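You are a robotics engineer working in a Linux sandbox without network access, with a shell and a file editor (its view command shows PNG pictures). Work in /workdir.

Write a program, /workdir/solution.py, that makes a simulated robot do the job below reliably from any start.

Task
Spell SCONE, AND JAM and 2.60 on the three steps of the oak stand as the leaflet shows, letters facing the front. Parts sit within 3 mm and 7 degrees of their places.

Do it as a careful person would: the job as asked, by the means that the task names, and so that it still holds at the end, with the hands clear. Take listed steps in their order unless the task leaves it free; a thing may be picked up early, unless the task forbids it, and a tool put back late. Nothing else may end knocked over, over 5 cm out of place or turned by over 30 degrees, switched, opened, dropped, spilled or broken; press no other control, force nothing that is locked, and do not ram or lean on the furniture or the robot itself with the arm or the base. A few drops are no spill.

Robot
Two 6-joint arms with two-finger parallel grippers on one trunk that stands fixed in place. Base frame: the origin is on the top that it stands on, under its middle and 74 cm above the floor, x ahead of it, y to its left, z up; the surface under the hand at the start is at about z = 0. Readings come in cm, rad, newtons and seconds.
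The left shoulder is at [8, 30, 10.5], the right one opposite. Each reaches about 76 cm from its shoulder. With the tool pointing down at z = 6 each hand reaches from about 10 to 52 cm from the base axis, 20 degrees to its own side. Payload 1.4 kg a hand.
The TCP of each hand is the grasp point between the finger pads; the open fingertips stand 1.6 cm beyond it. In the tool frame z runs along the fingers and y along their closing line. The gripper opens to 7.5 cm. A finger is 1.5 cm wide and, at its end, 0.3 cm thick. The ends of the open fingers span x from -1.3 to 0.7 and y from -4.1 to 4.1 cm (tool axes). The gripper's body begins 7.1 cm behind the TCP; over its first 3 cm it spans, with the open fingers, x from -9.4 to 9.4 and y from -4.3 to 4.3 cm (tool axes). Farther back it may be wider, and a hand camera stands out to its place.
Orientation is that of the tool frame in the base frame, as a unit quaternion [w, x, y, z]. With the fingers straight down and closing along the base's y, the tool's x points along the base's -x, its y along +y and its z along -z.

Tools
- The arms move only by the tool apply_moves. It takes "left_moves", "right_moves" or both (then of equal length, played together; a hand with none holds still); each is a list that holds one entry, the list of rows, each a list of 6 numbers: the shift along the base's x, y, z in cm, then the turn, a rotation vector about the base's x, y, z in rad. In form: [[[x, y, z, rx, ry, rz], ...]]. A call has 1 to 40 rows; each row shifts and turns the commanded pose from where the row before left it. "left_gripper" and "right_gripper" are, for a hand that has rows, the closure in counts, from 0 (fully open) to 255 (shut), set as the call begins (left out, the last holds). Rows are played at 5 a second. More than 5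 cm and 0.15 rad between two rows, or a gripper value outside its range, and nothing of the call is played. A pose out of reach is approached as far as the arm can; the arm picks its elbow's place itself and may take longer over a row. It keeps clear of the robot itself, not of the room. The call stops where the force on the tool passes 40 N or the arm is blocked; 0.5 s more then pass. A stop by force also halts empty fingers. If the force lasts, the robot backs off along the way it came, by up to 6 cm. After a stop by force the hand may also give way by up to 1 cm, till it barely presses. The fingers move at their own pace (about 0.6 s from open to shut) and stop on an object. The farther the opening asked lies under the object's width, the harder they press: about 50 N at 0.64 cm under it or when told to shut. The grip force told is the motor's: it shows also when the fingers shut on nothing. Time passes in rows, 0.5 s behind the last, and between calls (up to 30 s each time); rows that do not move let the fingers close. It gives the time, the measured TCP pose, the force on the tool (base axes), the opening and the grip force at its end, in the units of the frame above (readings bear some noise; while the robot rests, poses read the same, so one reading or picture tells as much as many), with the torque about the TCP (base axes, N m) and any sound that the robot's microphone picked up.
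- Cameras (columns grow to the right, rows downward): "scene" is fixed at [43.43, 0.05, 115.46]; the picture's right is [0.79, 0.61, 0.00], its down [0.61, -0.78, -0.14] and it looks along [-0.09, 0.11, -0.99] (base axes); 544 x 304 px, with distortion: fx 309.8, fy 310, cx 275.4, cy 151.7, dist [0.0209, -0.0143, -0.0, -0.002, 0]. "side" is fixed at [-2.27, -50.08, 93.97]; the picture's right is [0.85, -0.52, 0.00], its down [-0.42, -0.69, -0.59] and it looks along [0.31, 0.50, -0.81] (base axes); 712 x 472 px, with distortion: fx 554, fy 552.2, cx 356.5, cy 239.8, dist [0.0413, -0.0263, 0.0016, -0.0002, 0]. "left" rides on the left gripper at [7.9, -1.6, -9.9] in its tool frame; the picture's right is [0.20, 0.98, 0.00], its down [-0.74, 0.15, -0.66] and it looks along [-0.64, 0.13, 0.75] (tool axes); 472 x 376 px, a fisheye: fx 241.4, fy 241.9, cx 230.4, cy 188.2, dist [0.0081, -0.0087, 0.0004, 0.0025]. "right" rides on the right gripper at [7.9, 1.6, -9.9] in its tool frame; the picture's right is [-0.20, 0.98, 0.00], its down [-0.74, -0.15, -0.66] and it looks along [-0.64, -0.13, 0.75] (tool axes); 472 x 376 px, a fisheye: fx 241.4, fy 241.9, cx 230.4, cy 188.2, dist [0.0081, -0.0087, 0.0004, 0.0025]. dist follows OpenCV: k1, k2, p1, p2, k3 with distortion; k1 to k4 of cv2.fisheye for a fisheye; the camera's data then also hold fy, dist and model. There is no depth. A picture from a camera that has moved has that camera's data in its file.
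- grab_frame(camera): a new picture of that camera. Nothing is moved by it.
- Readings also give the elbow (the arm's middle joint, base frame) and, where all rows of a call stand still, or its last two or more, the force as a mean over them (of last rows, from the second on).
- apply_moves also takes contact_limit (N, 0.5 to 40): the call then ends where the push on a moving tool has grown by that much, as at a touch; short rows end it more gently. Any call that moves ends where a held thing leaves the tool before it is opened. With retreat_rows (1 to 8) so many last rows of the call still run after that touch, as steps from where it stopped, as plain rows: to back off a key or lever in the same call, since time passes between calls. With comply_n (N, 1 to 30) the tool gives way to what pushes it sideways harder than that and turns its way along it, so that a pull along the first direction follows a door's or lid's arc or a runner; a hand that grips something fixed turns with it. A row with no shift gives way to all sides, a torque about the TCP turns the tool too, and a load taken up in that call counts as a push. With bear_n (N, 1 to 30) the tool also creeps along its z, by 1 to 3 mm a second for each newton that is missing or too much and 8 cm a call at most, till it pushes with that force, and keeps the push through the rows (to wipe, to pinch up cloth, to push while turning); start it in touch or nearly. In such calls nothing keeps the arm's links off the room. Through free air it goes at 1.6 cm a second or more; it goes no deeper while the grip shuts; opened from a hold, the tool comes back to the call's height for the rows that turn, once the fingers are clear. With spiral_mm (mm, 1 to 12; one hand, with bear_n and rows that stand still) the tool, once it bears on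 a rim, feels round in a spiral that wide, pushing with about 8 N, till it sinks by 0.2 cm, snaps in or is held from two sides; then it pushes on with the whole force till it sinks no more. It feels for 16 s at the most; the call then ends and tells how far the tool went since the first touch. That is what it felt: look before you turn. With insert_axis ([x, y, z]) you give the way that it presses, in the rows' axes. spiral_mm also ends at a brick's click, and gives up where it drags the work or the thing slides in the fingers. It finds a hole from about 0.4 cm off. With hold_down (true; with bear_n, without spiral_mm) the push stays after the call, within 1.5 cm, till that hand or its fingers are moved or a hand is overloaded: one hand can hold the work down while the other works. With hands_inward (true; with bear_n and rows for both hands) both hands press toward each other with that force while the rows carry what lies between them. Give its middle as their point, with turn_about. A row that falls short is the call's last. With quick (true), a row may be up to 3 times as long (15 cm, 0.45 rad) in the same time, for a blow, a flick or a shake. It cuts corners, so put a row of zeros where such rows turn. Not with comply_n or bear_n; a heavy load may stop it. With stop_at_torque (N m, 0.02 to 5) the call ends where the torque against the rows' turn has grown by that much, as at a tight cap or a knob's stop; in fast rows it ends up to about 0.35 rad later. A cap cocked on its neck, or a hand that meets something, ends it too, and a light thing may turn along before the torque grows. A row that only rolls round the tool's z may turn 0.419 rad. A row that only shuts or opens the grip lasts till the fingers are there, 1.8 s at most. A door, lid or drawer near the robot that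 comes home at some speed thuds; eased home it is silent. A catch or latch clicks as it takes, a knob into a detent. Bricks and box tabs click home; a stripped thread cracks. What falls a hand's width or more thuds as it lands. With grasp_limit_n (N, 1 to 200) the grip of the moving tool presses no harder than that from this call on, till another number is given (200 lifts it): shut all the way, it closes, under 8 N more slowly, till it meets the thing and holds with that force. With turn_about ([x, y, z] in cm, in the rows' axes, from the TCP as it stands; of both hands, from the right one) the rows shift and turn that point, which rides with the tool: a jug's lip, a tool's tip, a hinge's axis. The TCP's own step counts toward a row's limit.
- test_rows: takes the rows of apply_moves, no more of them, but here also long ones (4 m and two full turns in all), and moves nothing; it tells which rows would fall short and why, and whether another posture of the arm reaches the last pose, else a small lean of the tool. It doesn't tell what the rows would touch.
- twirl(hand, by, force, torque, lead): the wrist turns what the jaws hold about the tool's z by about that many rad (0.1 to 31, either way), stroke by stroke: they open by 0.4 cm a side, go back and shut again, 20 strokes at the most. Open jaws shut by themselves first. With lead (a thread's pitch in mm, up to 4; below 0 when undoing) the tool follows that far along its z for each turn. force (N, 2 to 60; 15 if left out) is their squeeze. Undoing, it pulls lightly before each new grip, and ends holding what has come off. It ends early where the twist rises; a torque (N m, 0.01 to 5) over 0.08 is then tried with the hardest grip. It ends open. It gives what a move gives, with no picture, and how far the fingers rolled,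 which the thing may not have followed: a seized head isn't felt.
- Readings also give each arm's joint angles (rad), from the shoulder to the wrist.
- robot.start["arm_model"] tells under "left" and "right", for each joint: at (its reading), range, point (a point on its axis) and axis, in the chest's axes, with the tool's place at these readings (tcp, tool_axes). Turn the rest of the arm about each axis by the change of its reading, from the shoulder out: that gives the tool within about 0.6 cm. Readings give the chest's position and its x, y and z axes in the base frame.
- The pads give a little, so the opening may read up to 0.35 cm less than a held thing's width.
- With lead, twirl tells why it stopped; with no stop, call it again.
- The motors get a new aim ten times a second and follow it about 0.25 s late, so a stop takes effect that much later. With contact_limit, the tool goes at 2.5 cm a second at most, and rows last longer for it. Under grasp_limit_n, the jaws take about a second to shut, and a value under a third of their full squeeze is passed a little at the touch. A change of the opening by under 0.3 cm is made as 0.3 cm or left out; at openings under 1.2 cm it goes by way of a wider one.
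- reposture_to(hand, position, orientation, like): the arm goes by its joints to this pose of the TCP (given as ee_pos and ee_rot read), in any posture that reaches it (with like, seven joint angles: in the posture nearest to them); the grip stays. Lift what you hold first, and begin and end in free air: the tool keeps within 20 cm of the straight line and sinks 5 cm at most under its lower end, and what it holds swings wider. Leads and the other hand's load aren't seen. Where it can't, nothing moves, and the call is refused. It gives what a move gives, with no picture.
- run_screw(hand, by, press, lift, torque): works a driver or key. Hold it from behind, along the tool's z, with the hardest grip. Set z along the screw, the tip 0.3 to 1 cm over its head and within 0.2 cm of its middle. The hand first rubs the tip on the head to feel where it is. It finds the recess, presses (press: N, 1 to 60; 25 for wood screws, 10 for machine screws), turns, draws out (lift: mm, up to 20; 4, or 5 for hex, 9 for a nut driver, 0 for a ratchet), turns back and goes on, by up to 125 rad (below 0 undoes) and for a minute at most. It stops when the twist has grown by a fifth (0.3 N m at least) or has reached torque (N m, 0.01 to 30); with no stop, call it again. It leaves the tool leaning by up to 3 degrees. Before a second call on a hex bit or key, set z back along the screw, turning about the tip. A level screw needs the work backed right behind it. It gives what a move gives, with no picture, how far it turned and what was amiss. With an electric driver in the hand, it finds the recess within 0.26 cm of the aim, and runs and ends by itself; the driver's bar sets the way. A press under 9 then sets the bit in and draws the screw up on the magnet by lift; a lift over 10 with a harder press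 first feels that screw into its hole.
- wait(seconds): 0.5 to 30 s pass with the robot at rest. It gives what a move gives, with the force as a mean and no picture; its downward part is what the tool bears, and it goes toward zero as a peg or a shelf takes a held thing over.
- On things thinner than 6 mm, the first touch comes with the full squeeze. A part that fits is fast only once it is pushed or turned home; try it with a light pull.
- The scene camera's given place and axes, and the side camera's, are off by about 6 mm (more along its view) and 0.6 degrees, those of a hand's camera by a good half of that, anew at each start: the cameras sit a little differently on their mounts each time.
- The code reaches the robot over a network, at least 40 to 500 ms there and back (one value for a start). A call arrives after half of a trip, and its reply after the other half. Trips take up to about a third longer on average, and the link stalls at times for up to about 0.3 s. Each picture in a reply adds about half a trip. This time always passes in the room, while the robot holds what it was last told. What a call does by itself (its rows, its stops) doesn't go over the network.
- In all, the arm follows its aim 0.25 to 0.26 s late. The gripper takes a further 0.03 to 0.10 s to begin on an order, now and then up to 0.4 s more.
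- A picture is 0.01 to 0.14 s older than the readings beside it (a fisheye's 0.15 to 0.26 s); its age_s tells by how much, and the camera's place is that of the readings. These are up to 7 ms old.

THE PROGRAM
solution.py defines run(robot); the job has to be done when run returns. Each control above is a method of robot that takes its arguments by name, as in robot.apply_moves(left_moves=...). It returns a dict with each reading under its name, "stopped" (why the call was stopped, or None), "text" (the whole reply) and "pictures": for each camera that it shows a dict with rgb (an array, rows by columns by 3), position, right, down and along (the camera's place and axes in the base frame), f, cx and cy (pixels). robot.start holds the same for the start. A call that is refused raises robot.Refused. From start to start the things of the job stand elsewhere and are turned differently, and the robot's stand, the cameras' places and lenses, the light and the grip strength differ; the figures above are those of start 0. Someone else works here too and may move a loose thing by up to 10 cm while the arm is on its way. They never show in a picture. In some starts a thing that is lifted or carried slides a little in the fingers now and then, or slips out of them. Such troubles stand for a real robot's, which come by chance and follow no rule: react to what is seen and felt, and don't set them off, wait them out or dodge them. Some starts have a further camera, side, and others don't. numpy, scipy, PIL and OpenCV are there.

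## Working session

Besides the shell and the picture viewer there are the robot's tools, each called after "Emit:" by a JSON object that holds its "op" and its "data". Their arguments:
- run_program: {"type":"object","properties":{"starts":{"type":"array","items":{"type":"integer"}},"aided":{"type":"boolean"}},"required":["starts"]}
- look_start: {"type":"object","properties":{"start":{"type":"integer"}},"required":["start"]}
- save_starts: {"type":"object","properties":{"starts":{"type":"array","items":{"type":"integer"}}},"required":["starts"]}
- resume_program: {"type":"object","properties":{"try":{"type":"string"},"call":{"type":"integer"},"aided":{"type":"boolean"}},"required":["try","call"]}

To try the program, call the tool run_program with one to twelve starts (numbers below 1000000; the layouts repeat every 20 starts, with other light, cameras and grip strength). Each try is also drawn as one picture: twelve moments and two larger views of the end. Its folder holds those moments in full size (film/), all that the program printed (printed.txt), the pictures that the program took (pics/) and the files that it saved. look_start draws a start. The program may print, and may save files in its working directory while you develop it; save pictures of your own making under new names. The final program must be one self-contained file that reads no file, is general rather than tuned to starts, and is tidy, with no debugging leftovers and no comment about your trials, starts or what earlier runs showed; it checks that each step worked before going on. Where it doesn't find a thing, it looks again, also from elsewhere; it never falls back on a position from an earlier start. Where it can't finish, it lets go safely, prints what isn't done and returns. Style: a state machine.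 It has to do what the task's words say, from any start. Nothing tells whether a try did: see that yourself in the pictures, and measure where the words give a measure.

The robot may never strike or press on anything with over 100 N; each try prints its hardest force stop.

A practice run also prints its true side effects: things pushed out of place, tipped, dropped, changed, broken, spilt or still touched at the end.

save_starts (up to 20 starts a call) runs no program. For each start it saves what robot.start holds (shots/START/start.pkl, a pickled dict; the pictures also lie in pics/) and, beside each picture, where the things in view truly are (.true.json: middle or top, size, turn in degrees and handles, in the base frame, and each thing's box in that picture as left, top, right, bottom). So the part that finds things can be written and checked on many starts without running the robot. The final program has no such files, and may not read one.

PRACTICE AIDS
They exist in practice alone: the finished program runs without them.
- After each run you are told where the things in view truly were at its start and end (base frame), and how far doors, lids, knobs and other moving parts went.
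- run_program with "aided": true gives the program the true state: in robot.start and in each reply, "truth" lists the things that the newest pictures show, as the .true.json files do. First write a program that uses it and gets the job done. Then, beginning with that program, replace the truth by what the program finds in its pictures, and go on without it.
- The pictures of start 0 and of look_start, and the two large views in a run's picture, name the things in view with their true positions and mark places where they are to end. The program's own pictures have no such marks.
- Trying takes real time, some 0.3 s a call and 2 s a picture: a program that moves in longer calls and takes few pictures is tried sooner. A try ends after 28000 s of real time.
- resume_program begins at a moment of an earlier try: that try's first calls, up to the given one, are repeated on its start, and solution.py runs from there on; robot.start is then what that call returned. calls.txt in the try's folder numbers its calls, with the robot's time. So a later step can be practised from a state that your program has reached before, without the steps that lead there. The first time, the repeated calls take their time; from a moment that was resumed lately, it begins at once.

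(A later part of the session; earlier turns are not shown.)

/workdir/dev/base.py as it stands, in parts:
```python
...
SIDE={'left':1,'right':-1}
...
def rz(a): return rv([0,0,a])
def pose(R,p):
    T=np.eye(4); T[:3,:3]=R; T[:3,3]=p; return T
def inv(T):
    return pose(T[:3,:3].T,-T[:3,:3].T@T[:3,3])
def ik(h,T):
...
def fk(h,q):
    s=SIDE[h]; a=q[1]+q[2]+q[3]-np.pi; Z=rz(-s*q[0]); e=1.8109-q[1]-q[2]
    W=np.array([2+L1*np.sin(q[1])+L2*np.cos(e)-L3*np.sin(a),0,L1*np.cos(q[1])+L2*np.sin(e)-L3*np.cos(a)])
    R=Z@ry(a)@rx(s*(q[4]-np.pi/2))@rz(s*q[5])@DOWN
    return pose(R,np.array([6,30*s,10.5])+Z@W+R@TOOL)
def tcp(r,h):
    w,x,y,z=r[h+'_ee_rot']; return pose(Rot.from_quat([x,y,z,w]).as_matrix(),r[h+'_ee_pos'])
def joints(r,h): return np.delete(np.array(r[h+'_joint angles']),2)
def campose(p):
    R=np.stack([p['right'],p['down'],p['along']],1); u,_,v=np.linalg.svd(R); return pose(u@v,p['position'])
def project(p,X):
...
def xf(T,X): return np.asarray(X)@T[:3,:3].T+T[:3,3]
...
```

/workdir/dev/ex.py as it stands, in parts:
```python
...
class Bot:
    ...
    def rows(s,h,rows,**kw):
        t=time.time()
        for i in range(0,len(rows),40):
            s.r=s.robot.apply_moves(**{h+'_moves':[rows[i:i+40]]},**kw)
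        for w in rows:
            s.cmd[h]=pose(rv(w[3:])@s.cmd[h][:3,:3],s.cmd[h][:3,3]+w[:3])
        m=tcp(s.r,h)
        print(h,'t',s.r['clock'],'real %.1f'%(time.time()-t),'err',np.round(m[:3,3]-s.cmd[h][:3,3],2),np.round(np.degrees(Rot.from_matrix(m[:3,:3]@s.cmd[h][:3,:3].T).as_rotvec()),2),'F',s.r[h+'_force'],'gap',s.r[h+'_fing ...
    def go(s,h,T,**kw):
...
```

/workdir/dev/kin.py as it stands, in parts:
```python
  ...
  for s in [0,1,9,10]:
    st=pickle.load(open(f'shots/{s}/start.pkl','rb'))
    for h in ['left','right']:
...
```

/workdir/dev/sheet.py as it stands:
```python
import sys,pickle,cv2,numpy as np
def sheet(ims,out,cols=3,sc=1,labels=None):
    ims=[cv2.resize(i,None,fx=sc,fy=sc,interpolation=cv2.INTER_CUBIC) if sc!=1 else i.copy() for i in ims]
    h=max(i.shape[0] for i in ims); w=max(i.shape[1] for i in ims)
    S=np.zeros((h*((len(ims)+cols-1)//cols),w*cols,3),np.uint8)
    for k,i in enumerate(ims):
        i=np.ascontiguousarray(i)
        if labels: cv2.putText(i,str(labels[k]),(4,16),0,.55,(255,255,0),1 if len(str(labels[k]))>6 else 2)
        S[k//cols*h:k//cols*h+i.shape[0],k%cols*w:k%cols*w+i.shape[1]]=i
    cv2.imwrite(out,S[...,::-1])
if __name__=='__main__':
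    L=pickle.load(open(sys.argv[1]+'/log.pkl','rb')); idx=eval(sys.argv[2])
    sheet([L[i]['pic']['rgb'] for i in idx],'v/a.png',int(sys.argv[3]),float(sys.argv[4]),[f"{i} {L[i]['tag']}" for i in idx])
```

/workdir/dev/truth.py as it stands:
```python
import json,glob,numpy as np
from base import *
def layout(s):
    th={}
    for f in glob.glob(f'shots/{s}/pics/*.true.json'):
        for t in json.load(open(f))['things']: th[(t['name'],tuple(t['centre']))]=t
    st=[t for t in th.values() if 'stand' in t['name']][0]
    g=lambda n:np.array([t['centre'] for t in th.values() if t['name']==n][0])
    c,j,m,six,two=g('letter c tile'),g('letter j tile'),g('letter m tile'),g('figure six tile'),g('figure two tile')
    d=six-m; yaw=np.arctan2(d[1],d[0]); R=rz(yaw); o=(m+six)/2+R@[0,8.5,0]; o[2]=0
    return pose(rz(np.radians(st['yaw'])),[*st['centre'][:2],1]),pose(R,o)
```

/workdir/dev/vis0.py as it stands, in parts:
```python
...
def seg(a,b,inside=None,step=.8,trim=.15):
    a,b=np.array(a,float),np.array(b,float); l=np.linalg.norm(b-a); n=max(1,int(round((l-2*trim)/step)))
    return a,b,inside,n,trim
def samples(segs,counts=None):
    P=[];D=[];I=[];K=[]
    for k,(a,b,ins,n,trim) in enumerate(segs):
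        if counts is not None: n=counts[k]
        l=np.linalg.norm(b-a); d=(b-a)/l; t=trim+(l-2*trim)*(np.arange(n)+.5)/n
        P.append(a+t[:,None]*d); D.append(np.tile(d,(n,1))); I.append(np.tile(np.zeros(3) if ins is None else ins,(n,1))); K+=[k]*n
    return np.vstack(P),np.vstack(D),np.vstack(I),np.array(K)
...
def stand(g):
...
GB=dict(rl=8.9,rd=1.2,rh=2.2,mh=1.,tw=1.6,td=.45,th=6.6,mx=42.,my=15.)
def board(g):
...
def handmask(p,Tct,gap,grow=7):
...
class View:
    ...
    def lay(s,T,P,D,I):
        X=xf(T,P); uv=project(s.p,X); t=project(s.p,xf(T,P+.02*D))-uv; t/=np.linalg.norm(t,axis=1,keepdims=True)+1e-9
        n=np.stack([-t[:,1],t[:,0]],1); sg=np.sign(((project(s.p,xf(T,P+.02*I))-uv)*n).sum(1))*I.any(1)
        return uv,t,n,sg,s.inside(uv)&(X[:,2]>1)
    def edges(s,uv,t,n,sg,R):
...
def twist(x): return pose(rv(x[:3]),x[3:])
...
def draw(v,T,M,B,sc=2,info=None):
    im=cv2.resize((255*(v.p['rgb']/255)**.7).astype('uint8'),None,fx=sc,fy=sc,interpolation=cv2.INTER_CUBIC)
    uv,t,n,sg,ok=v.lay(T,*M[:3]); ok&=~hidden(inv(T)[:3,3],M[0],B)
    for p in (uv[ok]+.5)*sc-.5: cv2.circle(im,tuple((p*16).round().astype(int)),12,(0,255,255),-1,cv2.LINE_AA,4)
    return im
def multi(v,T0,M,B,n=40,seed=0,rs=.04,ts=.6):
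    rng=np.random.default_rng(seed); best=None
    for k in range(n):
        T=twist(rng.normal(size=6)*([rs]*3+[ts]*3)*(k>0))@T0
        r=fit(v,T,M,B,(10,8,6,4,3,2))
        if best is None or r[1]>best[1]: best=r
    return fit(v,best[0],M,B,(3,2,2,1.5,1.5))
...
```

Emit:
{"op": "run_program", "data": {"starts": [1], "aided": true}}

```text
start 1: the program ran to its end; ended at 121 s after 101 calls; force stops 0; side effects: none; picture: runs/005_start1/film.png
truly, at the start (base frame, cm): oak letter stand middle [34.0, 0.0, 10.8], turned -90.0 degrees; letter a tile middle [45.0, 35.2, 3.8], turned -90.0 degrees; letter a tile middle [45.0, 29.0, 3.8], turned -90.0 degrees; letter c tile middle [45.0, 22.8, 3.8], turned -90.0 degrees; letter d tile middle [36.5, 35.2, 3.8], turned -90.0 degrees; letter e tile middle [36.5, 29.0, 3.8], turned -90.0 degrees; letter j tile middle [36.5, 22.8, 3.8], turned -90.0 degrees; letter m tile middle [28.0, 35.2, 3.8], turned -90.0 degrees; letter n tile middle [28.0, 29.0, 3.8], turned -90.0 degrees; letter n tile middle [28.0, 22.8, 3.8], turned -90.0 degrees; letter o tile middle [45.0, -22.8, 3.8], turned -90.0 degrees; letter s tile middle [45.0, -35.2, 3.8], turned -90.0 degrees; figure nought tile middle [36.5, -29.0, 3.8], turned -90.0 degrees; figure two tile middle [36.5, -35.2, 3.8], turned -90.0 degrees; figure six tile middle [28.0, -35.2, 3.8], turned -90.0 degrees; letter r tile middle [45.0, -29.0, 3.8], turned -90.0 degrees
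truly, at the end (base frame, cm): oak letter stand middle [34.0, 0.0, 10.8], turned -90.0 degrees; letter a tile middle [45.0, 35.2, 3.8], turned -90.0 degrees; letter a tile middle [45.0, 29.0, 3.8], turned -90.0 degrees; letter c tile middle [45.0, 22.8, 3.8], turned -90.0 degrees; letter d tile middle [36.5, 35.2, 3.8], turned -90.0 degrees; letter e tile middle [36.5, 29.0, 3.8], turned -90.0 degrees; letter j tile middle [36.5, 22.8, 3.8], turned -90.0 degrees; letter m tile middle [28.0, 35.2, 3.8], turned -90.0 degrees; letter n tile middle [28.0, 29.0, 3.8], turned -90.0 degrees; letter n tile middle [28.0, 22.8, 3.8], turned -90.0 degrees; letter o tile middle [45.0, -22.8, 3.8], turned -90.0 degrees; letter s tile middle [45.0, -35.2, 3.8], turned -90.0 degrees; figure nought tile middle [36.5, -29.0, 3.8], turned -90.0 degrees; figure two tile middle [36.5, -35.2, 3.8], turned -90.0 degrees; figure six tile middle [28.0, -35.2, 3.8], turned -90.0 degrees; letter r tile middle [45.0, -29.0, 3.8], turned -90.0 degrees
0.    0.39  0.01] [ 0.27 -0.86  0.65]
left t 99.4 real 1.8 err [-0.22  0.68 -0.21] [-0.2  -0.45  4.15] F [-1.1, 0.9, -0.8] gap 0.83 None []
    stand [[34.0, 0.0, 10.8]]
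left t 100.8 real 1.5 err [-0.2   0.66 -0.27] [-0.13 -0.52  4.24] F [-1.3, 0.1, -0.3] gap 0.83 None []
    stand [[34.0, 0.0, 10.8]]
snap 22 left  real 1.0
   fit 211 301 true [37.44  6.5  14.25] read [37.59  6.23 14.23] d [-0.15  0.27  0.02] [ 0.16 -0.89  0.37]
left t 103.0 real 1.5 err [-0.17  0.72 -0.24] [-0.12 -0.53  4.16] F [-1.5, -0.1, -1.5] gap 0.83 None []
    stand [[34.0, 0.0, 10.8]]
left t 104.5 real 1.2 err [-0.3   0.68 -0.31] [-0.13 -0.52  4.24] F [-1.0, 1.0, -0.4] gap 0.83 None []
    stand [[34.0, 0.0, 10.8]]
snap 23 left  real 1.0
   fit 215 302 true [37.75  6.53 14.24] read [37.89  6.25 14.19] d [-0.14  0.28  0.05] [ 0.18 -0.96  0.37]
left t 106.7 real 1.6 err [-0.19  0.67 -0.26] [-0.12 -0.53  4.16] F [-1.0, 0.6, 0.3] gap 0.83 None []
    stand [[34.0, 0.0, 10.8]]
left t 108.2 real 1.2 err [-0.2   0.71 -0.25] [-0.12 -0.69  4.19] F [-0.2, 0.7, 0.1] gap 0.83 None []
    stand [[34.0, 0.0, 10.8]]
snap 24 left  real 0.9
   fit 211 303 true [38.27  6.56 14.31] read [38.39  6.28 14.25] d [-0.12  0.28  0.06] [ 0.27 -0.99  0.38]
left t 110.5 real 1.6 err [-0.23  0.66 -0.32] [-0.04 -0.67  3.86] F [-1.1, 1.1, -1.2] gap 0.83 None []
    stand [[34.0, 0.0, 10.8]]
left t 111.9 real 2.5 err [-0.32  0.71 -0.3 ] [ 0.12 -0.35  3.8 ] F [-2.2, 0.0, -1.5] gap 0.83 None []
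    stand [[34.0, 0.0, 10.8]]
snap 25 left  real 1.5
   fit 218 303 true [38.53  6.57 14.25] read [38.67  6.28 14.2 ] d [-0.14  0.29  0.05] [ 0.27 -0.95  0.34]
left t 114.1 real 3.7 err [-0.54  0.73 -0.27] [ 0.12 -0.03  3.74] F [-2.6, 0.2, -0.3] gap 0.8 None []
    stand [[34.0, 0.0, 10.8]]
left t 115.6 real 3.3 err [-0.77  0.74 -0.27] [0.05 0.55 3.8 ] F [-3.4, 0.2, 1.1] gap 0.8 None []
    stand [[34.0, 0.0, 10.8]]
snap 26 left  real 1.5
   fit 220 301 true [38.38  6.58 14.36] read [38.62  6.31 14.23] d [-0.24  0.27  0.13] [ 0.24 -1.1   0.37]
left t 117.8 real 3.7 err [-1.04  0.77 -0.25] [0.13 1.27 3.67] F [-4.8, 0.8, 1.2] gap 0.8 None []
    stand [[34.0, 0.0, 10.8]]
left t 119.3 real 3.4 err [-1.27  0.78 -0.22] [0.21 1.67 3.6 ] F [-4.2, 0.4, 1.6] gap 0.77 None []
    stand [[34.0, 0.0, 10.8]]
snap 27 left  real 1.4
   fit 206 281 true [38.28  6.57 14.38] read [38.52  6.35 14.28] d [-0.24  0.22  0.1 ] [ 0.15 -0.85  0.27]
left t 121.1 real 2.3 err [-0.21  0.65 -0.45] [-0.14 -0.31  3.55] F [1.5, -0.6, -0.2] gap 0.83 None []
```

```bash
cd /workdir; grep -v "stand\|snap" runs/005_start1/printed.txt | sed 's/real [0-9.]* //; s/left t//; s/None \[\]//' | head -78; grep stand runs/005_start1/printed.txt | sort | uniq -c
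```

```text
 1.5 err [ 0.12 -0.05 -0.07] [ 0.12 -0.1   0.22] F [0.3, 0.6, 1.6] gap 0.83 
!! unreachable [ 0.52  0.15  1.19  1.58  1.2  -1.01]
 4.2 err [-0.09  0.71 -0.27] [-0.08 -0.5   4.09] F [-0.1, 0.8, -2.2] gap 0.83 
   fit 372 435 true [31.65 13.12 23.83] read [31.91 12.71 23.73] d [-0.26  0.41  0.1 ] [ 0.12 -1.47  0.66]
!! unreachable [ 0.62  0.52  0.85  1.59  1.27 -0.93]
 6.4 err [-0.13  0.84 -0.32] [-0.23 -0.58  3.57] F [-1.7, 0.6, -0.7] gap 0.83 
   fit 255 336 true [37.17  6.82 19.66] read [37.29  6.42 19.54] d [-0.12  0.4   0.12] [ 0.2  -1.27  0.64]
 8.1 err [-0.22  0.71 -0.21] [-0.04 -0.4   3.77] F [2.3, -1.4, 0.6] gap 0.83 
   fit 217 310 true [37.06  6.71 15.19] read [37.07  6.3  15.17] d [-0.01  0.41  0.02] [ 0.16 -0.9   0.66]
 10.4 err [-0.26  0.74 -0.3 ] [ 0.04 -0.32  3.75] F [0.9, 0.1, 1.1] gap 0.83 
 11.9 err [-0.26  0.74 -0.3 ] [ 0.04 -0.32  3.75] F [0.3, -0.3, -0.8] gap 0.83 
 13.4 err [-0.26  0.74 -0.3 ] [ 0.04 -0.32  3.75] F [0.7, -1.1, 0.3] gap 0.83 
 14.7 err [-0.18  0.75 -0.33] [ 0.04 -0.29  3.91] F [0.5, 0.4, 0.2] gap 0.83 
 15.9 err [-0.18  0.68 -0.33] [ 0.04 -0.29  3.91] F [-0.4, 1.1, -0.1] gap 0.83 
 17.2 err [-0.21  0.7  -0.34] [ 0.12 -0.21  3.9 ] F [0.6, -0.7, 0.2] gap 0.83 
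 18.4 err [-0.27  0.73 -0.37] [ 0.12 -0.21  3.9 ] F [-1.4, 0.0, -0.6] gap 0.83 
 19.7 err [-0.33  0.72 -0.38] [ 0.12 -0.21  3.9 ] F [1.2, -1.1, 0.2] gap 0.83 
 21.0 err [-0.25  0.72 -0.37] [ 0.12 -0.21  3.9 ] F [-0.2, -0.1, 0.1] gap 0.83 
   fit 213 306 true [36.91  6.99 15.02] read [37.04  6.73 15.01] d [-0.13  0.26  0.01] [ 0.26 -0.95  0.38]
 23.0 err [-0.25  0.79 -0.36] [ 0.12 -0.21  3.9 ] F [0.7, -0.4, 0.0] gap 0.83 
 24.2 err [-0.17  0.74 -0.23] [-0.04 -0.4   3.77] F [-2.0, 0.6, -1.2] gap 0.83 
 25.5 err [-0.17  0.81 -0.22] [-0.04 -0.4   3.77] F [-2.2, 1.1, -0.3] gap 0.83 
 26.8 err [-0.21  0.78 -0.27] [ 0.04 -0.32  3.75] F [-1.0, 0.6, 0.5] gap 0.83 
 28.0 err [-0.12  0.77 -0.24] [-0.06 -0.41  3.69] F [-1.1, 0.6, -0.3] gap 0.83 
 29.2 err [-0.12  0.84 -0.23] [-0.06 -0.41  3.69] F [-0.8, -0.1, -0.9] gap 0.83 
   fit 215 309 true [37.11  6.87 15.22] read [37.17  6.43 15.15] d [-0.06  0.44  0.07] [ 0.17 -1.08  0.69]
 31.2 err [-0.11  0.71 -0.29] [-0.06 -0.57  3.72] F [-0.4, 1.1, -0.4] gap 0.83 
 32.4 err [-0.16  0.76 -0.33] [ 0.04 -0.34  3.59] F [-0.5, 1.3, -0.3] gap 0.83 
 33.7 err [-0.13  0.73 -0.24] [-0.06 -0.57  3.72] F [-1.5, 1.7, 0.3] gap 0.83 
 34.9 err [-0.18  0.69 -0.23] [-0.06 -0.41  3.69] F [-0.1, 0.5, 0.4] gap 0.83 
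 36.2 err [-0.18  0.69 -0.29] [-0.06 -0.41  3.69] F [-0.9, 0.9, 0.2] gap 0.83 
 37.5 err [-0.15  0.67 -0.24] [-0.12 -0.5   3.62] F [0.3, 0.5, 0.0] gap 0.83 
   fit 217 311 true [37.13  6.67 15.58] read [37.14  6.26 15.56] d [-0.01  0.41  0.02] [ 0.17 -0.95  0.61]
 39.4 err [-0.24  0.64 -0.27] [-0.04 -0.4   3.77] F [0.4, -0.1, -0.3] gap 0.83 
 40.7 err [-0.19  0.72 -0.23] [ 0.04 -0.32  3.75] F [-0.1, 0.9, 0.1] gap 0.83 
 41.9 err [-0.23  0.72 -0.23] [ 0.04 -0.32  3.75] F [-0.2, -0.6, -0.1] gap 0.83 
 43.3 err [-0.24  0.69 -0.29] [ 0.12 -0.24  3.74] F [0.8, 0.1, 1.2] gap 0.83 
 44.5 err [-0.25  0.71 -0.31] [ 0.12 -0.24  3.74] F [-0.7, -1.0, 0.8] gap 0.83 
 45.8 err [-0.25  0.71 -0.25] [ 0.12 -0.24  3.74] F [0.4, -0.2, 0.1] gap 0.83 
   fit 216 308 true [36.97  6.68 15.16] read [37.04  6.3  15.13] d [-0.07  0.38  0.03] [ 0.19 -1.05  0.59]
 47.5 err [-0.26  0.75 -0.35] [ 0.03 -0.25  3.74] F [-1.1, 1.7, -1.0] gap 0.83 
   fit 217 309 true [37.08  6.66 15.15] read [37.18  6.37 15.12] d [-0.1   0.29  0.03] [ 0.18 -0.94  0.46]
 49.6 err [-0.17  0.72 -0.23] [-0.05 -0.49  3.79] F [-1.4, 0.4, 0.3] gap 0.83 
 51.0 err [-0.23  0.66 -0.27] [-0.05 -0.49  3.79] F [-1.1, 0.2, -0.5] gap 0.83 
   fit 218 309 true [37.48  6.53 15.24] read [37.61  6.28 15.2 ] d [-0.13  0.25  0.04] [ 0.2  -0.93  0.4 ]
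 53.4 err [-0.22  0.62 -0.22] [-0.05 -0.65  3.82] F [-0.9, 0.1, -0.8] gap 0.83 
 54.8 err [-0.15  0.7  -0.21] [-0.05 -0.65  3.82] F [-0.7, 1.1, -0.3] gap 0.83 
   fit 219 308 true [37.95  6.6  15.28] read [38.09  6.32 15.26] d [-0.14  0.28  0.02] [ 0.2  -0.88  0.33]
 57.0 err [-0.21  0.67 -0.28] [-0.05 -0.65  3.82] F [-0.6, 0.4, -1.1] gap 0.83 
 58.5 err [-0.15  0.71 -0.25] [ 0.03 -0.73  3.83] F [-1.1, 0.7, 0.4] gap 0.83 
   fit 221 312 true [38.33  6.62 15.29] read [38.49  6.33 15.22] d [-0.16  0.29  0.07] [ 0.21 -1.11  0.43]
 60.7 err [-0.12  0.66 -0.22] [ 0.03 -0.73  3.83] F [-1.0, 0.4, -1.1] gap 0.83 
 62.2 err [-0.25  0.7  -0.27] [-0.13 -0.57  3.8 ] F [-2.1, -0.6, 0.4] gap 0.83 
   fit 212 288 true [38.66  6.6  15.28] read [38.79  6.32 15.2 ] d [-0.13  0.28  0.08] [ 0.23 -0.95  0.38]
 64.5 err [-0.49  0.72 -0.24] [0.19 0.1  3.85] F [-2.9, 0.0, -0.6] gap 0.8 
 66.0 err [-0.73  0.76 -0.2 ] [0.2  0.77 3.89] F [-4.1, -0.6, 0.5] gap 0.8 
   fit 211 287 true [38.51  6.62 15.34] read [38.71  6.38 15.27] d [-0.2   0.24  0.07] [ 0.22 -0.83  0.34]
 68.2 err [-0.93  0.76 -0.19] [0.03 1.1  3.92] F [-4.7, 0.3, 0.4] gap 0.8 
 69.6 err [-1.15  0.77 -0.16] [-0.04  1.51  3.93] F [-5.4, -0.6, 0.5] gap 0.8 
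   fit 208 286 true [38.4   6.59 15.48] read [38.69  6.39 15.31] d [-0.29  0.2   0.17] [ 0.14 -1.06  0.33]
 71.4 err [-0.25  0.77 -0.34] [ 0.03 -0.09  3.72] F [1.3, -0.7, 1.5] gap 0.83 
 72.4 err [-0.04  0.65 -0.46] [-0.22 -0.34  3.9 ] F [0.3, -0.3, -1.2] gap 0.83 
   fit 223 321 true [37.43  6.78 16.5 ] read [37.45  6.35 16.51] d [-0.02  0.43 -0.01] [ 0.2  -0.91  0.61]
 74.7 err [-0.11  0.74 -0.35] [-0.22 -0.5   3.93] F [0.4, 0.8, 0.0] gap 0.83 
 76.2 err [-0.19  0.66 -0.28] [-0.29 -0.57  4.02] F [-0.9, 0.4, 0.1] gap 0.83 
   fit 226 321 true [37.57  6.64 16.73] read [37.7   6.36 16.69] d [-0.13  0.28  0.04] [ 0.15 -0.96  0.41]
 78.3 err [-0.14  0.72 -0.27] [-0.29 -0.57  4.02] F [-1.2, 1.2, 0.5] gap 0.83 
 79.8 err [-0.14  0.76 -0.26] [-0.13 -0.57  4.02] F [-0.8, 0.0, -1.2] gap 0.83 
   fit 235 319 true [37.98  6.73 16.77] read [38.15  6.46 16.71] d [-0.17  0.27  0.06] [ 0.18 -1.02  0.41]
 82.0 err [-0.19  0.74 -0.24] [-0.13 -0.57  4.02] F [-0.5, 1.0, 0.3] gap 0.83 
 83.5 err [-0.21  0.69 -0.32] [-0.14 -0.71  4.13] F [-1.0, 0.9, -0.3] gap 0.83 
   fit 231 318 true [38.29  6.67 16.71] read [38.48  6.39 16.65] d [-0.19  0.28  0.06] [ 0.18 -1.01  0.42]
 85.7 err [-0.21  0.74 -0.28] [-0.14 -0.71  4.13] F [-0.8, 0.8, -1.7] gap 0.83 
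 87.1 err [-0.2   0.73 -0.26] [-0.06 -0.63  4.11] F [-1.1, 0.8, -0.2] gap 0.83 
   fit 224 295 true [38.76  6.67 16.76] read [38.89  6.43 16.71] d [-0.13  0.24  0.05] [ 0.17 -0.92  0.33]
 89.2 err [-0.29  0.67 -0.33] [-0.06 -0.63  4.11] F [-1.0, 0.7, -1.0] gap 0.83 
 90.7 err [-0.24  0.77 -0.28] [ 0.1  -0.47  4.09] F [-2.6, 1.1, -0.9] gap 0.83 
   fit 219 294 true [39.07  6.74 16.75] read [39.25  6.47 16.69] d [-0.18  0.27  0.06] [ 0.21 -0.98  0.4 ]
     36     stand [[34.0, 0.0, 10.8]]
```

```bash
cd /workdir; cat > dev/g4.py <<'E'
import sys,time; sys.path.insert(0,'dev')
from vis0 import *
from scipy.optimize import least_squares
np.set_printoptions(precision=2,suppress=True,linewidth=200)
L=pickle.load(open('runs/003_start1/log.pkl','rb'))+pickle.load(open('runs/004_start1/log.pkl','rb'))+pickle.load(open('runs/005_start1/log.pkl','rb'))[:5]
S=pose(rz(-np.pi/2),[34,0,1]); BD=pose(rz(-np.pi/2),[36.5,0,0])
so,sb=stand(G); bo,bb=board(GB); d=inv(S)@BD
segs=so+[(xf(d,a),xf(d,b),i,n,t) for a,b,i,n,t in bo]; B=sb+[(xf(d,a),xf(d,b)) for a,b in bb]; M=samples(segs)
D={'left':[],'right':[]}
for i,l in enumerate(L):
    p=l['pic']; h=l['cam']
    if h not in D: continue
    Tr=tcp(l['r'],h); mt=inv(Tr)@campose(p)
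    v=View(p,handmask(p,inv(mt),l['r'][h+'_finger_gap']))
    T,sc,n,_=multi(v,inv(v.C)@S,M,B,12)
    if sc<250: continue
    C=S@inv(T); q=ik(h,Tr); D[h].append((q,C,mt,Tr))
    print(i,h,round(sc),n,q,np.degrees(ik(h,C@inv(mt))-q), 'fk-read',fk(h,joints(l['r'],h))[:3,3]-Tr[:3,3])
for h in D:
  for grav in(0,1):
    def res(x):
        o=[]
        for q,C,mt,Tr in D[h]:
            e=1.8109-q[1]-q[2]; t3=25*np.cos(e); t1=26*np.sin(q[1])+t3
            dq=x[:6]+grav*np.array([0,x[12]*t1/30,x[13]*t3/30,x[14]*np.sin(q[1]+q[2]+q[3]),0,0])
            E=inv(fk(h,q+dq)@mt@twist(x[6:12]))@C; o+=list(Rot.from_matrix(E[:3,:3]).as_rotvec()*57.3/.2)+list(E[:3,3]/.1)
        return np.r_[o,x[:6]/.04,x[6:9]/.006,x[9:12]/.3,x[12:]/.03]
    r=least_squares(res,np.zeros(15)); f=r.fun[:-15].reshape(-1,6)*[.2,.2,.2,.1,.1,.1]
    print(h,np.degrees(r.x[:9]),r.x[9:12],np.degrees(r.x[12:]),'rms',f.std(0))
E
python3 dev/g4.py
```

```text
0 left 425 531 [ 0.09 -0.25  1.7   1.17  1.62  0.08] [-0.34 -2.16  1.39 -0.27 -0.06  0.06] fk-read [-0.   -0.04 -0.  ]
4 left 675 825 [ 0.11 -0.32  1.77  1.43  1.6   0.1 ] [-0.21 -2.14  0.89  0.05  0.05  0.1 ] fk-read [ 0.01 -0.02 -0.04]
5 right 513 678 [0.03 0.06 1.64 1.45 1.56 0.03] [ 0.05 -1.86  1.51 -2.69  0.06  0.72] fk-read [-0.   -0.01 -0.04]
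6 right 441 546 [ 0.05 -0.25  2.03  1.37  1.56  0.05] [ 0.21 -1.92  0.97 -2.08  0.1   0.8 ] fk-read [ 0.01 -0.01 -0.02]
7 right 1081 1406 [ 0.41 -0.35  1.72  1.43  1.53 -0.11] [ 1.93 -1.62  0.23 -1.54  0.94  2.26] fk-read [0.03 0.   0.01]
8 right 1026 1374 [0.98 0.06 1.37 1.42 1.77 0.6 ] [ 2.21 -0.4  -0.03 -1.58  1.42  2.3 ] fk-read [ 0.01 -0.   -0.05]
9 right 903 1146 [0.81 0.29 1.17 1.5  1.76 0.79] [ 1.43 -0.89  0.76 -2.03  1.14  1.71] fk-read [-0.02  0.02  0.05]
10 right 703 920 [0.93 0.26 1.47 1.41 1.58 0.93] [ 1.32 -0.65  0.79 -2.4   1.19  1.87] fk-read [-0.02 -0.02 -0.04]
11 right 944 1234 [ 0.87 -0.2   1.49  1.33  1.66  0.15] [ 3.05 -0.65 -0.27 -1.34  2.04  2.76] fk-read [ 0.03  0.01 -0.05]
12 right 592 776 [ 0.42  0.05  1.31  1.45  1.14 -0.91] [ 1.46 -2.92  2.29 -2.86  0.65  1.91] fk-read [ 0.   -0.02  0.01]
13 right 549 780 [ 0.63  0.19  1.35  1.32  1.22 -0.89] [ 1.77 -2.48  2.44 -3.14  0.74  2.12] fk-read [-0.01  0.05 -0.02]
16 left 803 943 [ 0.43 -0.3   1.68  1.44  1.71  0.41] [ 1.17 -1.99  0.97  0.09  0.78  1.24] fk-read [ 0.03 -0.02 -0.03]
17 left 834 984 [ 0.43 -0.3   1.68  1.44  1.71  0.4 ] [ 1.29 -1.94  0.9   0.15  0.84  1.28] fk-read [ 0.02 -0.01 -0.  ]
18 left 831 982 [ 0.43 -0.31  1.69  1.44  1.71  0.4 ] [ 1.18 -1.97  0.9   0.19  0.83  1.29] fk-read [-0.01  0.03  0.02]
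19 left 836 999 [ 0.43 -0.3   1.69  1.44  1.72  0.4 ] [ 1.08 -1.91  0.91  0.11  0.77  1.23] fk-read [0.02 0.02 0.  ]
20 right 771 961 [ 0.42 -0.32  1.71  1.43  1.71  0.39] [ 1.65 -1.51  0.31 -1.49  0.91  1.85] fk-read [ 0.02 -0.03 -0.01]
21 right 816 1015 [ 0.42 -0.32  1.71  1.43  1.71  0.4 ] [ 1.6  -1.5   0.29 -1.5   0.86  1.77] fk-read [ 0.01  0.01 -0.  ]
22 right 820 1017 [ 0.42 -0.32  1.71  1.43  1.71  0.39] [ 1.62 -1.5   0.27 -1.51  0.9   1.76] fk-read [0.02 0.02 0.01]
23 right 816 1031 [ 0.42 -0.32  1.71  1.43  1.71  0.39] [ 1.59 -1.5   0.27 -1.5   0.89  1.77] fk-read [0.02 0.01 0.01]
24 left 655 831 [ 0.43 -0.08  1.18  1.52  0.95 -0.79] [-0.01 -2.03  1.83 -0.87  0.84  0.26] fk-read [-0.01 -0.03  0.01]
26 left 646 831 [ 0.43 -0.08  1.18  1.52  0.95 -0.79] [-0.03 -2.12  1.97 -0.94  0.81  0.23] fk-read [-0.01 -0.02  0.01]
27 left 640 831 [ 0.43 -0.08  1.18  1.52  0.95 -0.79] [-0.02 -2.17  2.02 -0.96  0.83  0.22] fk-read [-0.01 -0.02 -0.  ]
28 left 640 831 [ 0.43 -0.08  1.18  1.52  0.95 -0.79] [-0.   -2.2   2.04 -0.98  0.83  0.22] fk-read [ 0.03 -0.04 -0.05]
29 left 694 866 [ 0.46 -0.08  1.21  1.52  1.   -0.81] [ 0.11 -2.11  1.99 -1.08  0.93  0.38] fk-read [ 0.03 -0.   -0.01]
30 left 686 866 [ 0.46 -0.07  1.21  1.52  0.99 -0.81] [ 0.11 -1.97  1.83 -1.01  0.92  0.41] fk-read [-0.03 -0.03 -0.01]
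31 left 678 865 [ 0.46 -0.07  1.21  1.52  0.99 -0.81] [ 0.08 -1.99  1.88 -1.01  0.88  0.36] fk-read [ 0.   -0.05 -0.06]
32 left 670 865 [ 0.46 -0.07  1.21  1.52  0.99 -0.81] [ 0.09 -1.97  1.83 -0.98  0.89  0.38] fk-read [ 0.01 -0.05 -0.01]
33 left 542 657 [ 0.51  0.1   1.26  1.53  1.21 -0.95] [-0.01 -1.63  1.63 -1.07  0.87  0.5 ] fk-read [ 0.02  0.01 -0.02]
34 left 408 555 [ 0.61  0.45  0.97  1.51  1.28 -0.88] [-0.04 -1.72  2.36 -1.48  0.92  0.41] fk-read [ 0.03 -0.03 -0.01]
35 left 349 481 [ 0.62  0.38  1.25  1.3   1.29 -0.87] [-0.19 -1.25  1.73 -1.14  0.75  0.36] fk-read [ 0.04  0.04 -0.01]
36 left 350 478 [ 0.61  0.38  1.26  1.3   1.29 -0.87] [ 0.1  -1.23  1.74 -1.15  0.78  0.34] fk-read [0.01 0.   0.  ]
37 left 352 481 [ 0.61  0.38  1.25  1.3   1.29 -0.87] [-0.18 -1.32  1.75 -1.11  0.78  0.32] fk-read [-0.    0.03 -0.05]
left [ 0.34 -0.68 -1.31  0.72  0.53  0.6   0.31  0.18  0.09] [ 0.15 -0.74 -0.11] [0. 0. 0.] rms [0.14 0.18 0.22 0.08 0.1  0.13]
left [ 0.33 -1.92  0.07 -0.09  0.34  0.57  0.35  0.35  0.25] [ 0.12 -0.43 -0.22] [ 1.23 -0.33  0.17] rms [0.06 0.17 0.14 0.08 0.04 0.05]
right [ 0.85 -0.96 -0.84 -0.51  0.4   1.19 -0.52 -0.05 -0.07] [ 0.25 -0.51  0.26] [0. 0. 0.] rms [0.1  0.18 0.33 0.29 0.14 0.19]
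right [ 0.87 -1.99 -1.74 -1.25  0.35  1.19 -0.42 -0.13 -0.15] [ 0.26 -0.35  0.2 ] [1.08 1.89 1.22] rms [0.16 0.13 0.32 0.3  0.11 0.1 ]
```

Emit:
{"op": "save_starts", "data": {"starts": [20,21,22,23,24,25,26,27,28,29,30,31,32,33,34,35,36,37,38,39]}}

```text
shots/20: start.pkl, pics/000_scene.true.json, pics/000_right.true.json, pics/000_left.true.json, pics/000_side.true.json
shots/21: start.pkl, pics/000_scene.true.json, pics/000_right.true.json, pics/000_left.true.json, pics/000_side.true.json
shots/22: start.pkl, pics/000_scene.true.json, pics/000_right.true.json, pics/000_left.true.json, pics/000_side.true.json
shots/23: start.pkl, pics/000_scene.true.json, pics/000_right.true.json, pics/000_left.true.json, pics/000_side.true.json
shots/24: start.pkl, pics/000_scene.true.json, pics/000_right.true.json, pics/000_left.true.json, pics/000_side.true.json
shots/25: start.pkl, pics/000_scene.true.json, pics/000_right.true.json, pics/000_left.true.json, pics/000_side.true.json
shots/26: start.pkl, pics/000_scene.true.json, pics/000_right.true.json, pics/000_left.true.json, pics/000_side.true.json
shots/27: start.pkl, pics/000_scene.true.json, pics/000_right.true.json, pics/000_left.true.json, pics/000_side.true.json
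shots/28: start.pkl, pics/000_scene.true.json, pics/000_right.true.json, pics/000_left.true.json, pics/000_side.true.json
shots/29: start.pkl, pics/000_scene.true.json, pics/000_right.true.json, pics/000_left.true.json, pics/000_side.true.json
shots/30: start.pkl, pics/000_scene.true.json, pics/000_right.true.json, pics/000_left.true.json, pics/000_side.true.json
shots/31: start.pkl, pics/000_scene.true.json, pics/000_right.true.json, pics/000_left.true.json, pics/000_side.true.json
shots/32: start.pkl, pics/000_scene.true.json, pics/000_right.true.json, pics/000_left.true.json, pics/000_side.true.json
shots/33: start.pkl, pics/000_scene.true.json, pics/000_right.true.json, pics/000_left.true.json, pics/000_side.true.json
shots/34: start.pkl, pics/000_scene.true.json, pics/000_right.true.json, pics/000_left.true.json, pics/000_side.true.json
shots/35: start.pkl, pics/000_scene.true.json, pics/000_right.true.json, pics/000_left.true.json, pics/000_side.true.json
shots/36: start.pkl, pics/000_scene.true.json, pics/000_right.true.json, pics/000_left.true.json, pics/000_side.true.json
shots/37: start.pkl, pics/000_scene.true.json, pics/000_right.true.json, pics/000_left.true.json, pics/000_side.true.json
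shots/38: start.pkl, pics/000_scene.true.json, pics/000_right.true.json, pics/000_left.true.json, pics/000_side.true.json
shots/39: start.pkl, pics/000_scene.true.json, pics/000_right.true.json, pics/000_left.true.json, pics/000_side.true.json
```

Emit:
{"op": "save_starts", "data": {"starts": [40,41,42,43,44,45,46,47,48,49,50,51,52,53,54,55,56,57,58,59]}}

```text
shots/40: start.pkl, pics/000_scene.true.json, pics/000_right.true.json, pics/000_left.true.json, pics/000_side.true.json
shots/41: start.pkl, pics/000_scene.true.json, pics/000_right.true.json, pics/000_left.true.json, pics/000_side.true.json
shots/42: start.pkl, pics/000_scene.true.json, pics/000_right.true.json, pics/000_left.true.json, pics/000_side.true.json
shots/43: start.pkl, pics/000_scene.true.json, pics/000_right.true.json, pics/000_left.true.json, pics/000_side.true.json
shots/44: start.pkl, pics/000_scene.true.json, pics/000_right.true.json, pics/000_left.true.json, pics/000_side.true.json
shots/45: start.pkl, pics/000_scene.true.json, pics/000_right.true.json, pics/000_left.true.json, pics/000_side.true.json
shots/46: start.pkl, pics/000_scene.true.json, pics/000_right.true.json, pics/000_left.true.json, pics/000_side.true.json
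shots/47: start.pkl, pics/000_scene.true.json, pics/000_right.true.json, pics/000_left.true.json, pics/000_side.true.json
shots/48: start.pkl, pics/000_scene.true.json, pics/000_right.true.json, pics/000_left.true.json, pics/000_side.true.json
shots/49: start.pkl, pics/000_scene.true.json, pics/000_right.true.json, pics/000_left.true.json, pics/000_side.true.json
shots/50: start.pkl, pics/000_scene.true.json, pics/000_right.true.json, pics/000_left.true.json, pics/000_side.true.json
shots/51: start.pkl, pics/000_scene.true.json, pics/000_right.true.json, pics/000_left.true.json, pics/000_side.true.json
shots/52: start.pkl, pics/000_scene.true.json, pics/000_right.true.json, pics/000_left.true.json, pics/000_side.true.json
shots/53: start.pkl, pics/000_scene.true.json, pics/000_right.true.json, pics/000_left.true.json, pics/000_side.true.json
shots/54: start.pkl, pics/000_scene.true.json, pics/000_right.true.json, pics/000_left.true.json, pics/000_side.true.json
shots/55: start.pkl, pics/000_scene.true.json, pics/000_right.true.json, pics/000_left.true.json, pics/000_side.true.json
shots/56: start.pkl, pics/000_scene.true.json, pics/000_right.true.json, pics/000_left.true.json, pics/000_side.true.json
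shots/57: start.pkl, pics/000_scene.true.json, pics/000_right.true.json, pics/000_left.true.json, pics/000_side.true.json
shots/58: start.pkl, pics/000_scene.true.json, pics/000_right.true.json, pics/000_left.true.json, pics/000_side.true.json
shots/59: start.pkl, pics/000_scene.true.json, pics/000_right.true.json, pics/000_left.true.json, pics/000_side.true.json
```

```bash
cd /workdir; cat > dev/g5.py <<'E'
import sys,time; sys.path.insert(0,'dev')
from vis0 import *
from truth import layout
from sheet import sheet
np.set_printoptions(precision=2,suppress=True,linewidth=200)
D=[]
for s in range(60):
    st=pickle.load(open(f'shots/{s}/start.pkl','rb'))
    if s>=20:
        a,b=layout(s),layout(s%20); print(s,'side' in st['pictures'],round(np.abs(a[0]-b[0]).max(),1),round(np.abs(a[1]-b[1]).max(),1),np.round(st['pictures']['scene']['position']),st['pictures']['left']['f'],st['pictures']['left']['rgb'].shape[0],end=' | ')
    for h in SIDE: p=st['pictures'][h]; D.append((s,h,p,inv(campose(p))@tcp(st,h),st[h+'_finger_gap']))
ZO=np.array([1.45,.5,-.4,-1.1,-2,-3.5,-4.9]); ZB=np.array([1.45,.5,-.5,-1.5,-2.5,-3.5])
g=np.r_[.2,.38,.6,.8,1.1,1.75,2.3, -.6,-1.5,-2.5,-3.5,-4.5,-5.5, 1.6]
def model(g,gap,counts=None):
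    o=[]
    for s in(-1,1):
        A=[[.6,s*(gap/2+t),z] for t,z in zip(g[:7],ZO)]; Bk=[[x,s*gap/2,z] for x,z in zip(g[7:13],ZB)]
        o+=[seg(a,b,[0,-s,0],.25,.02) for a,b in zip(A,A[1:])]+[seg(a,b,[1,0,0],.35,.02) for a,b in zip(Bk,Bk[1:])]
        o.append(seg([.6,s*(gap/2-.03),g[13]],[.6,s*(gap/2+.12),g[13]],[0,0,-1],.04,0))
    return samples(o,counts),[k[3] for k in o]
X=np.zeros((len(D),3)); V=[View(d[2]) for d in D]
for R in [10,8,6,5,4,3,2,2,1.5]:
    M,cn=model(g,7.5); dP=[(model(g+1e-3*e,7.5,cn)[0][0]-M[0])/1e-3 for e in np.eye(len(g))]
    H=np.eye(len(g)+X.size)*.1; bb=np.zeros(len(H)); tot=[]
    for m,(s,h,p,T0,gap) in enumerate(D):
        v=V[m]; T=T0@pose(np.eye(3),X[m]); uv,t,n,sg,ok=v.lay(T,*M[:3]); off,w=v.edges(uv,t,n,sg,R)
        J=np.stack([((project(p,xf(T,M[0]+1e-3*d))-uv)*n).sum(1)/1e-3 for d in dP+list(np.eye(3))],1)
        W=w/(1+(off/(.4*R))**2); ix=np.r_[:len(g),len(g)+3*m:len(g)+3*m+3]
        H[np.ix_(ix,ix)]+=J.T@(J*W[:,None]); bb[ix]+=J.T@(W*off); tot.append((w*np.exp(-.5*(off/.6)**2)).mean())
    for k in range(3):
        e=np.zeros(len(H)); e[len(g)+k::3]=1; H+=1e3*np.outer(e,e); bb-=1e3*e*X[:,k].sum()
    x=np.linalg.solve(H,bb); g=g+x[:len(g)]; X+=x[len(g):].reshape(-1,3)
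print('\n',g,np.percentile(tot,[0,10,50,90]),X.std(0),np.abs(X).max(0),X[::2].mean(0),X[1::2].mean(0))
M,cn=model(g,7.5); o=np.argsort(tot)
sheet([draw(V[m],D[m][3]@pose(np.eye(3),X[m]),M,[([90,90,90],[91,91,91])],3)[390:900,200:1200] for m in (o[0],o[3],o[60],o[-1])],'v/a.png',2)
E
python3 dev/g5.py
```

```text
20 True 0.0 0.0 [ 35.  -7. 116.] 241.4 376 | 21 True 0.0 0.0 [  4.  -9. 113.] 241.4 376 | 22 True 0.0 0.0 [  4. -13. 112.] 241.4 376 | 23 True 0.0 0.0 [  8. -46. 141.] 241.4 376 | 24 True 0.0 0.0 [  4.  -8. 112.] 241.4 376 | 25 True 0.0 0.0 [-56. 147. 160.] 241.4 376 | 26 True 0.0 0.0 [ 35.   1. 119.] 241.4 376 | 27 True 0.0 0.0 [-8.  0. 63.] 241.4 376 | 28 True 0.0 0.0 [ 35.   1. 118.] 241.4 376 | 29 True 0.0 0.0 [ -1.   4. 117.] 241.4 376 | 30 True 0.0 0.0 [  6.   2. 117.] 241.4 376 | 31 True 0.0 0.0 [ 35.  -9. 114.] 241.4 376 | 32 True 0.0 0.0 [-52.  86.  88.] 241.4 376 | 33 True 0.0 0.0 [ -0.   8. 114.] 241.4 376 | 34 True 0.0 0.0 [ 37.  -6. 116.] 241.4 376 | 35 True 0.0 0.0 [ 31. -22. 151.] 241.4 376 | 36 True 0.0 0.0 [ 43. -17. 112.] 241.4 376 | 37 True 0.0 0.0 [  6. -36. 146.] 241.4 376 | 38 True 0.0 0.0 [ 37.  -5. 117.] 241.4 376 | 39 True 0.0 0.0 [ -1.   9. 112.] 241.4 376 | 40 True 0.0 0.0 [ 44.   4. 115.] 241.4 376 | 41 True 0.0 0.0 [ -3.   5. 111.] 241.4 376 | 42 True 0.0 0.0 [ -1.  -8. 112.] 241.4 376 | 43 True 0.0 0.0 [ 27. -27. 147.] 241.4 376 | 44 True 0.0 0.0 [ -2.  -6. 110.] 241.4 376 | 45 True 0.0 0.0 [ 16. -40. 143.] 241.4 376 | 46 True 0.0 0.0 [-43. -76. 156.] 241.4 376 | 47 True 0.0 0.0 [-8.  1. 63.] 241.4 376 | 48 True 0.0 0.0 [ 35.   1. 118.] 241.4 376 | 49 True 0.0 0.0 [ 35.  -3. 118.] 241.4 376 | 50 True 0.0 0.0 [  2.  17. 116.] 241.4 376 | 51 True 0.0 0.0 [ 26.  -7. 115.] 241.4 376 | 52 True 0.0 0.0 [ 41.   0. 118.] 241.4 376 | 53 True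 0.0 0.0 [ 29. -10. 118.] 241.4 376 | 54 True 0.0 0.0 [  9. -44. 142.] 241.4 376 | 55 True 0.0 0.0 [ 29.  16. 116.] 241.4 376 | 56 True 0.0 0.0 [ 31. -15. 114.] 241.4 376 | 57 True 0.0 0.0 [ 24. -35. 111.] 241.4 376 | 58 True 0.0 0.0 [ 21.   9. 117.] 241.4 376 | 59 True 0.0 0.0 [ -4.   4. 111.] 241.4 376 | 
 [ 0.3   0.47  0.63  0.75  1.12  1.75  2.33 -0.55 -1.43 -2.17 -2.87 -3.59 -4.33  1.54] [0.19 0.67 0.77 0.84] [0.3  0.21 0.48] [1.25 0.79 3.97] [-0.04 -0.02  0.04] [ 0.04  0.02 -0.04]
```

View /workdir/v/a.png

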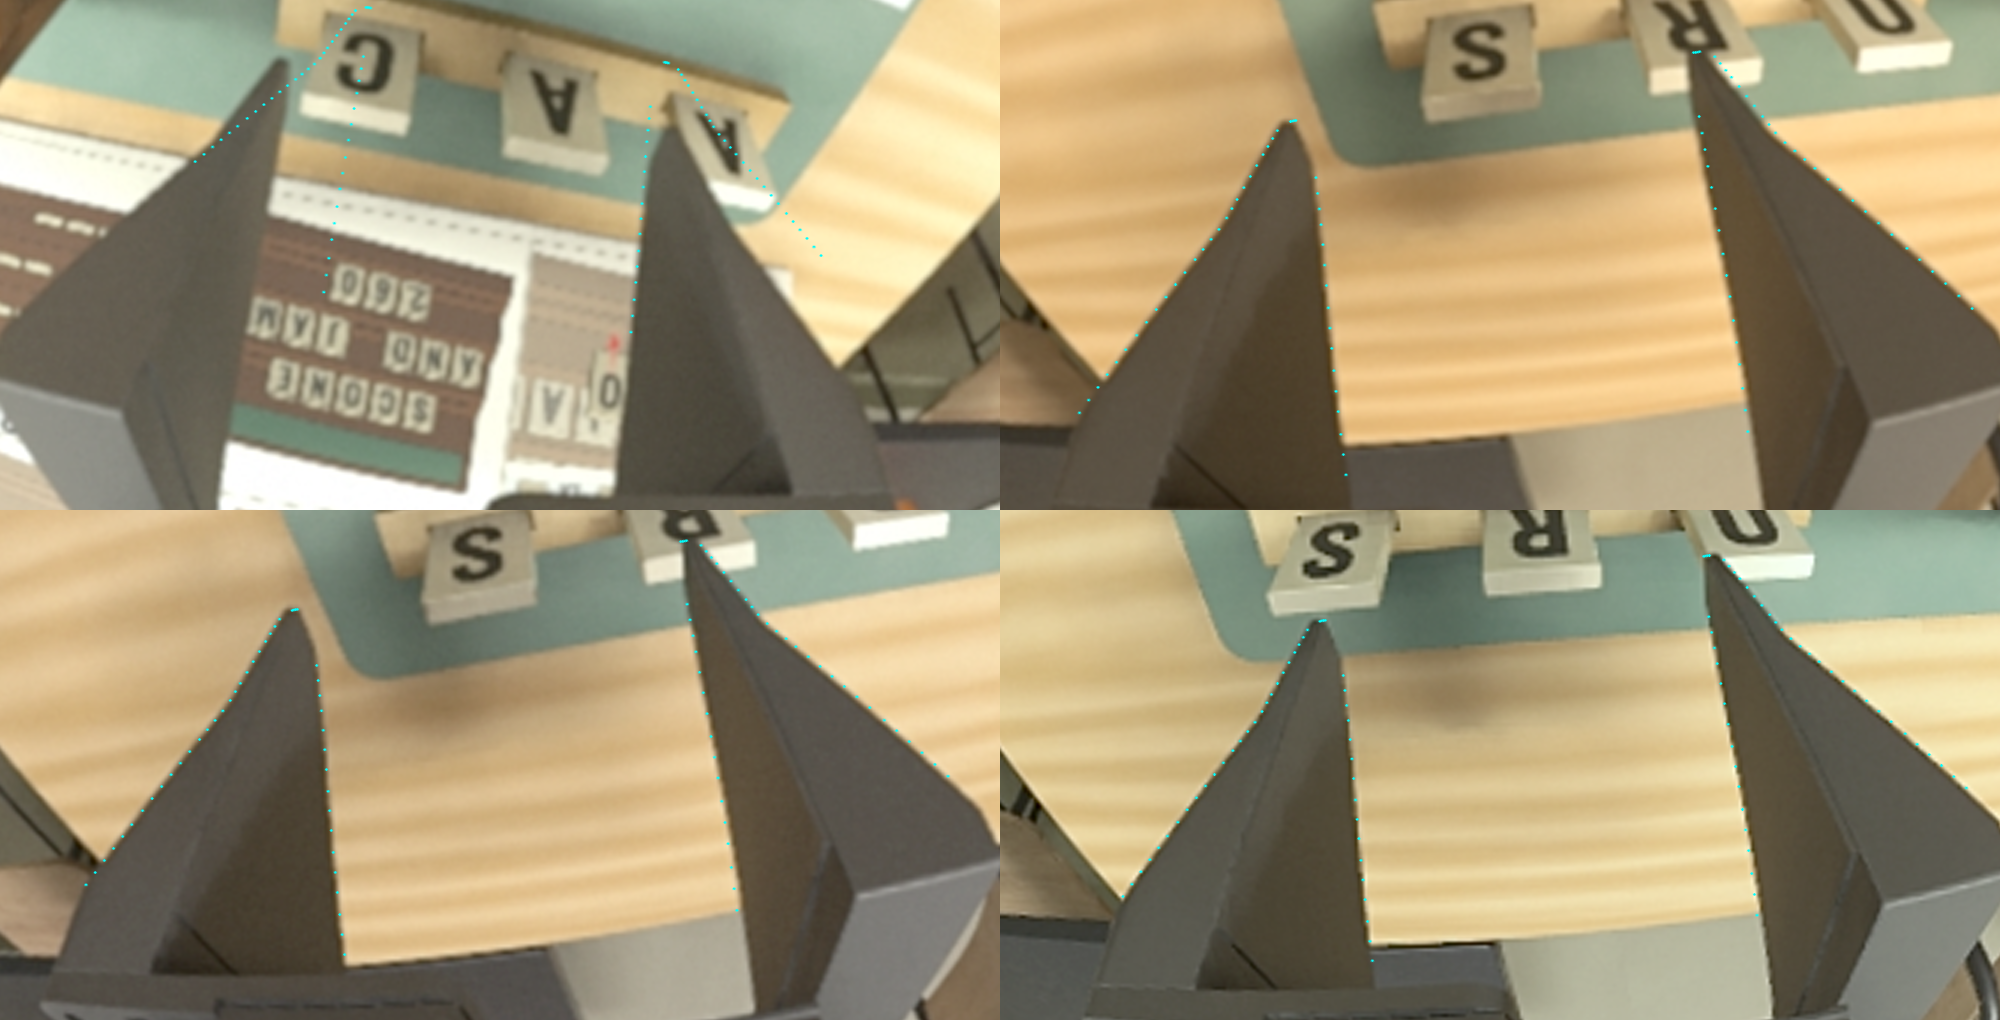

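```bash
cd /workdir; python3 - <<'E'
s=open('dev/g5.py').read()
s=s.replace("    if s>=20:","    if 0:")
s=s.replace("for R in [10,8,6,5,4,3,2,2,1.5]:","""g=np.array([0.3,0.47,0.63,0.75,1.12,1.75,2.33,-0.55,-1.43,-2.17,-2.87,-3.59,-4.33,1.54]); M,cn=model(g,7.5); rng=np.random.default_rng(0)
for m,(s,h,p,T0,gap) in enumerate(D):
    best=(-1,0)
    for k in range(8):
        x=rng.normal(size=3)*.25*(k>0)
        for R in (6,4,3,2):
            T=T0@pose(np.eye(3),x); uv,t,n,sg,ok=V[m].lay(T,*M[:3]); off,w=V[m].edges(uv,t,n,sg,R)
            J=np.stack([((project(p,xf(T,M[0]+1e-3*d))-uv)*n).sum(1)/1e-3 for d in np.eye(3)],1); W=w/(1+(off/(.4*R))**2)
            x=x+np.linalg.solve(J.T@(J*W[:,None])+30*np.eye(3),J.T@(W*off)-30*x*.2)
        sc=(w*np.exp(-.5*(off/.8)**2)).mean()
        if sc>best[0]: best=(sc,x)
    X[m]=best[1]
for R in [3,3,2,2,2,1.5]:""")
s=s[:s.index("M,cn=model(g,7.5); o=")]
open('dev/g5.py','w').write(s)
E
python3 dev/g5.py
```

```text
 [ 0.31  0.49  0.64  0.76  1.12  1.75  2.34 -0.46 -1.35 -2.1  -2.8  -3.53 -4.27  1.52] [0.18 0.67 0.77 0.83] [0.33 0.23 0.45] [1.98 1.24 3.39] [-0.04 -0.04  0.03] [ 0.04  0.04 -0.03]
```

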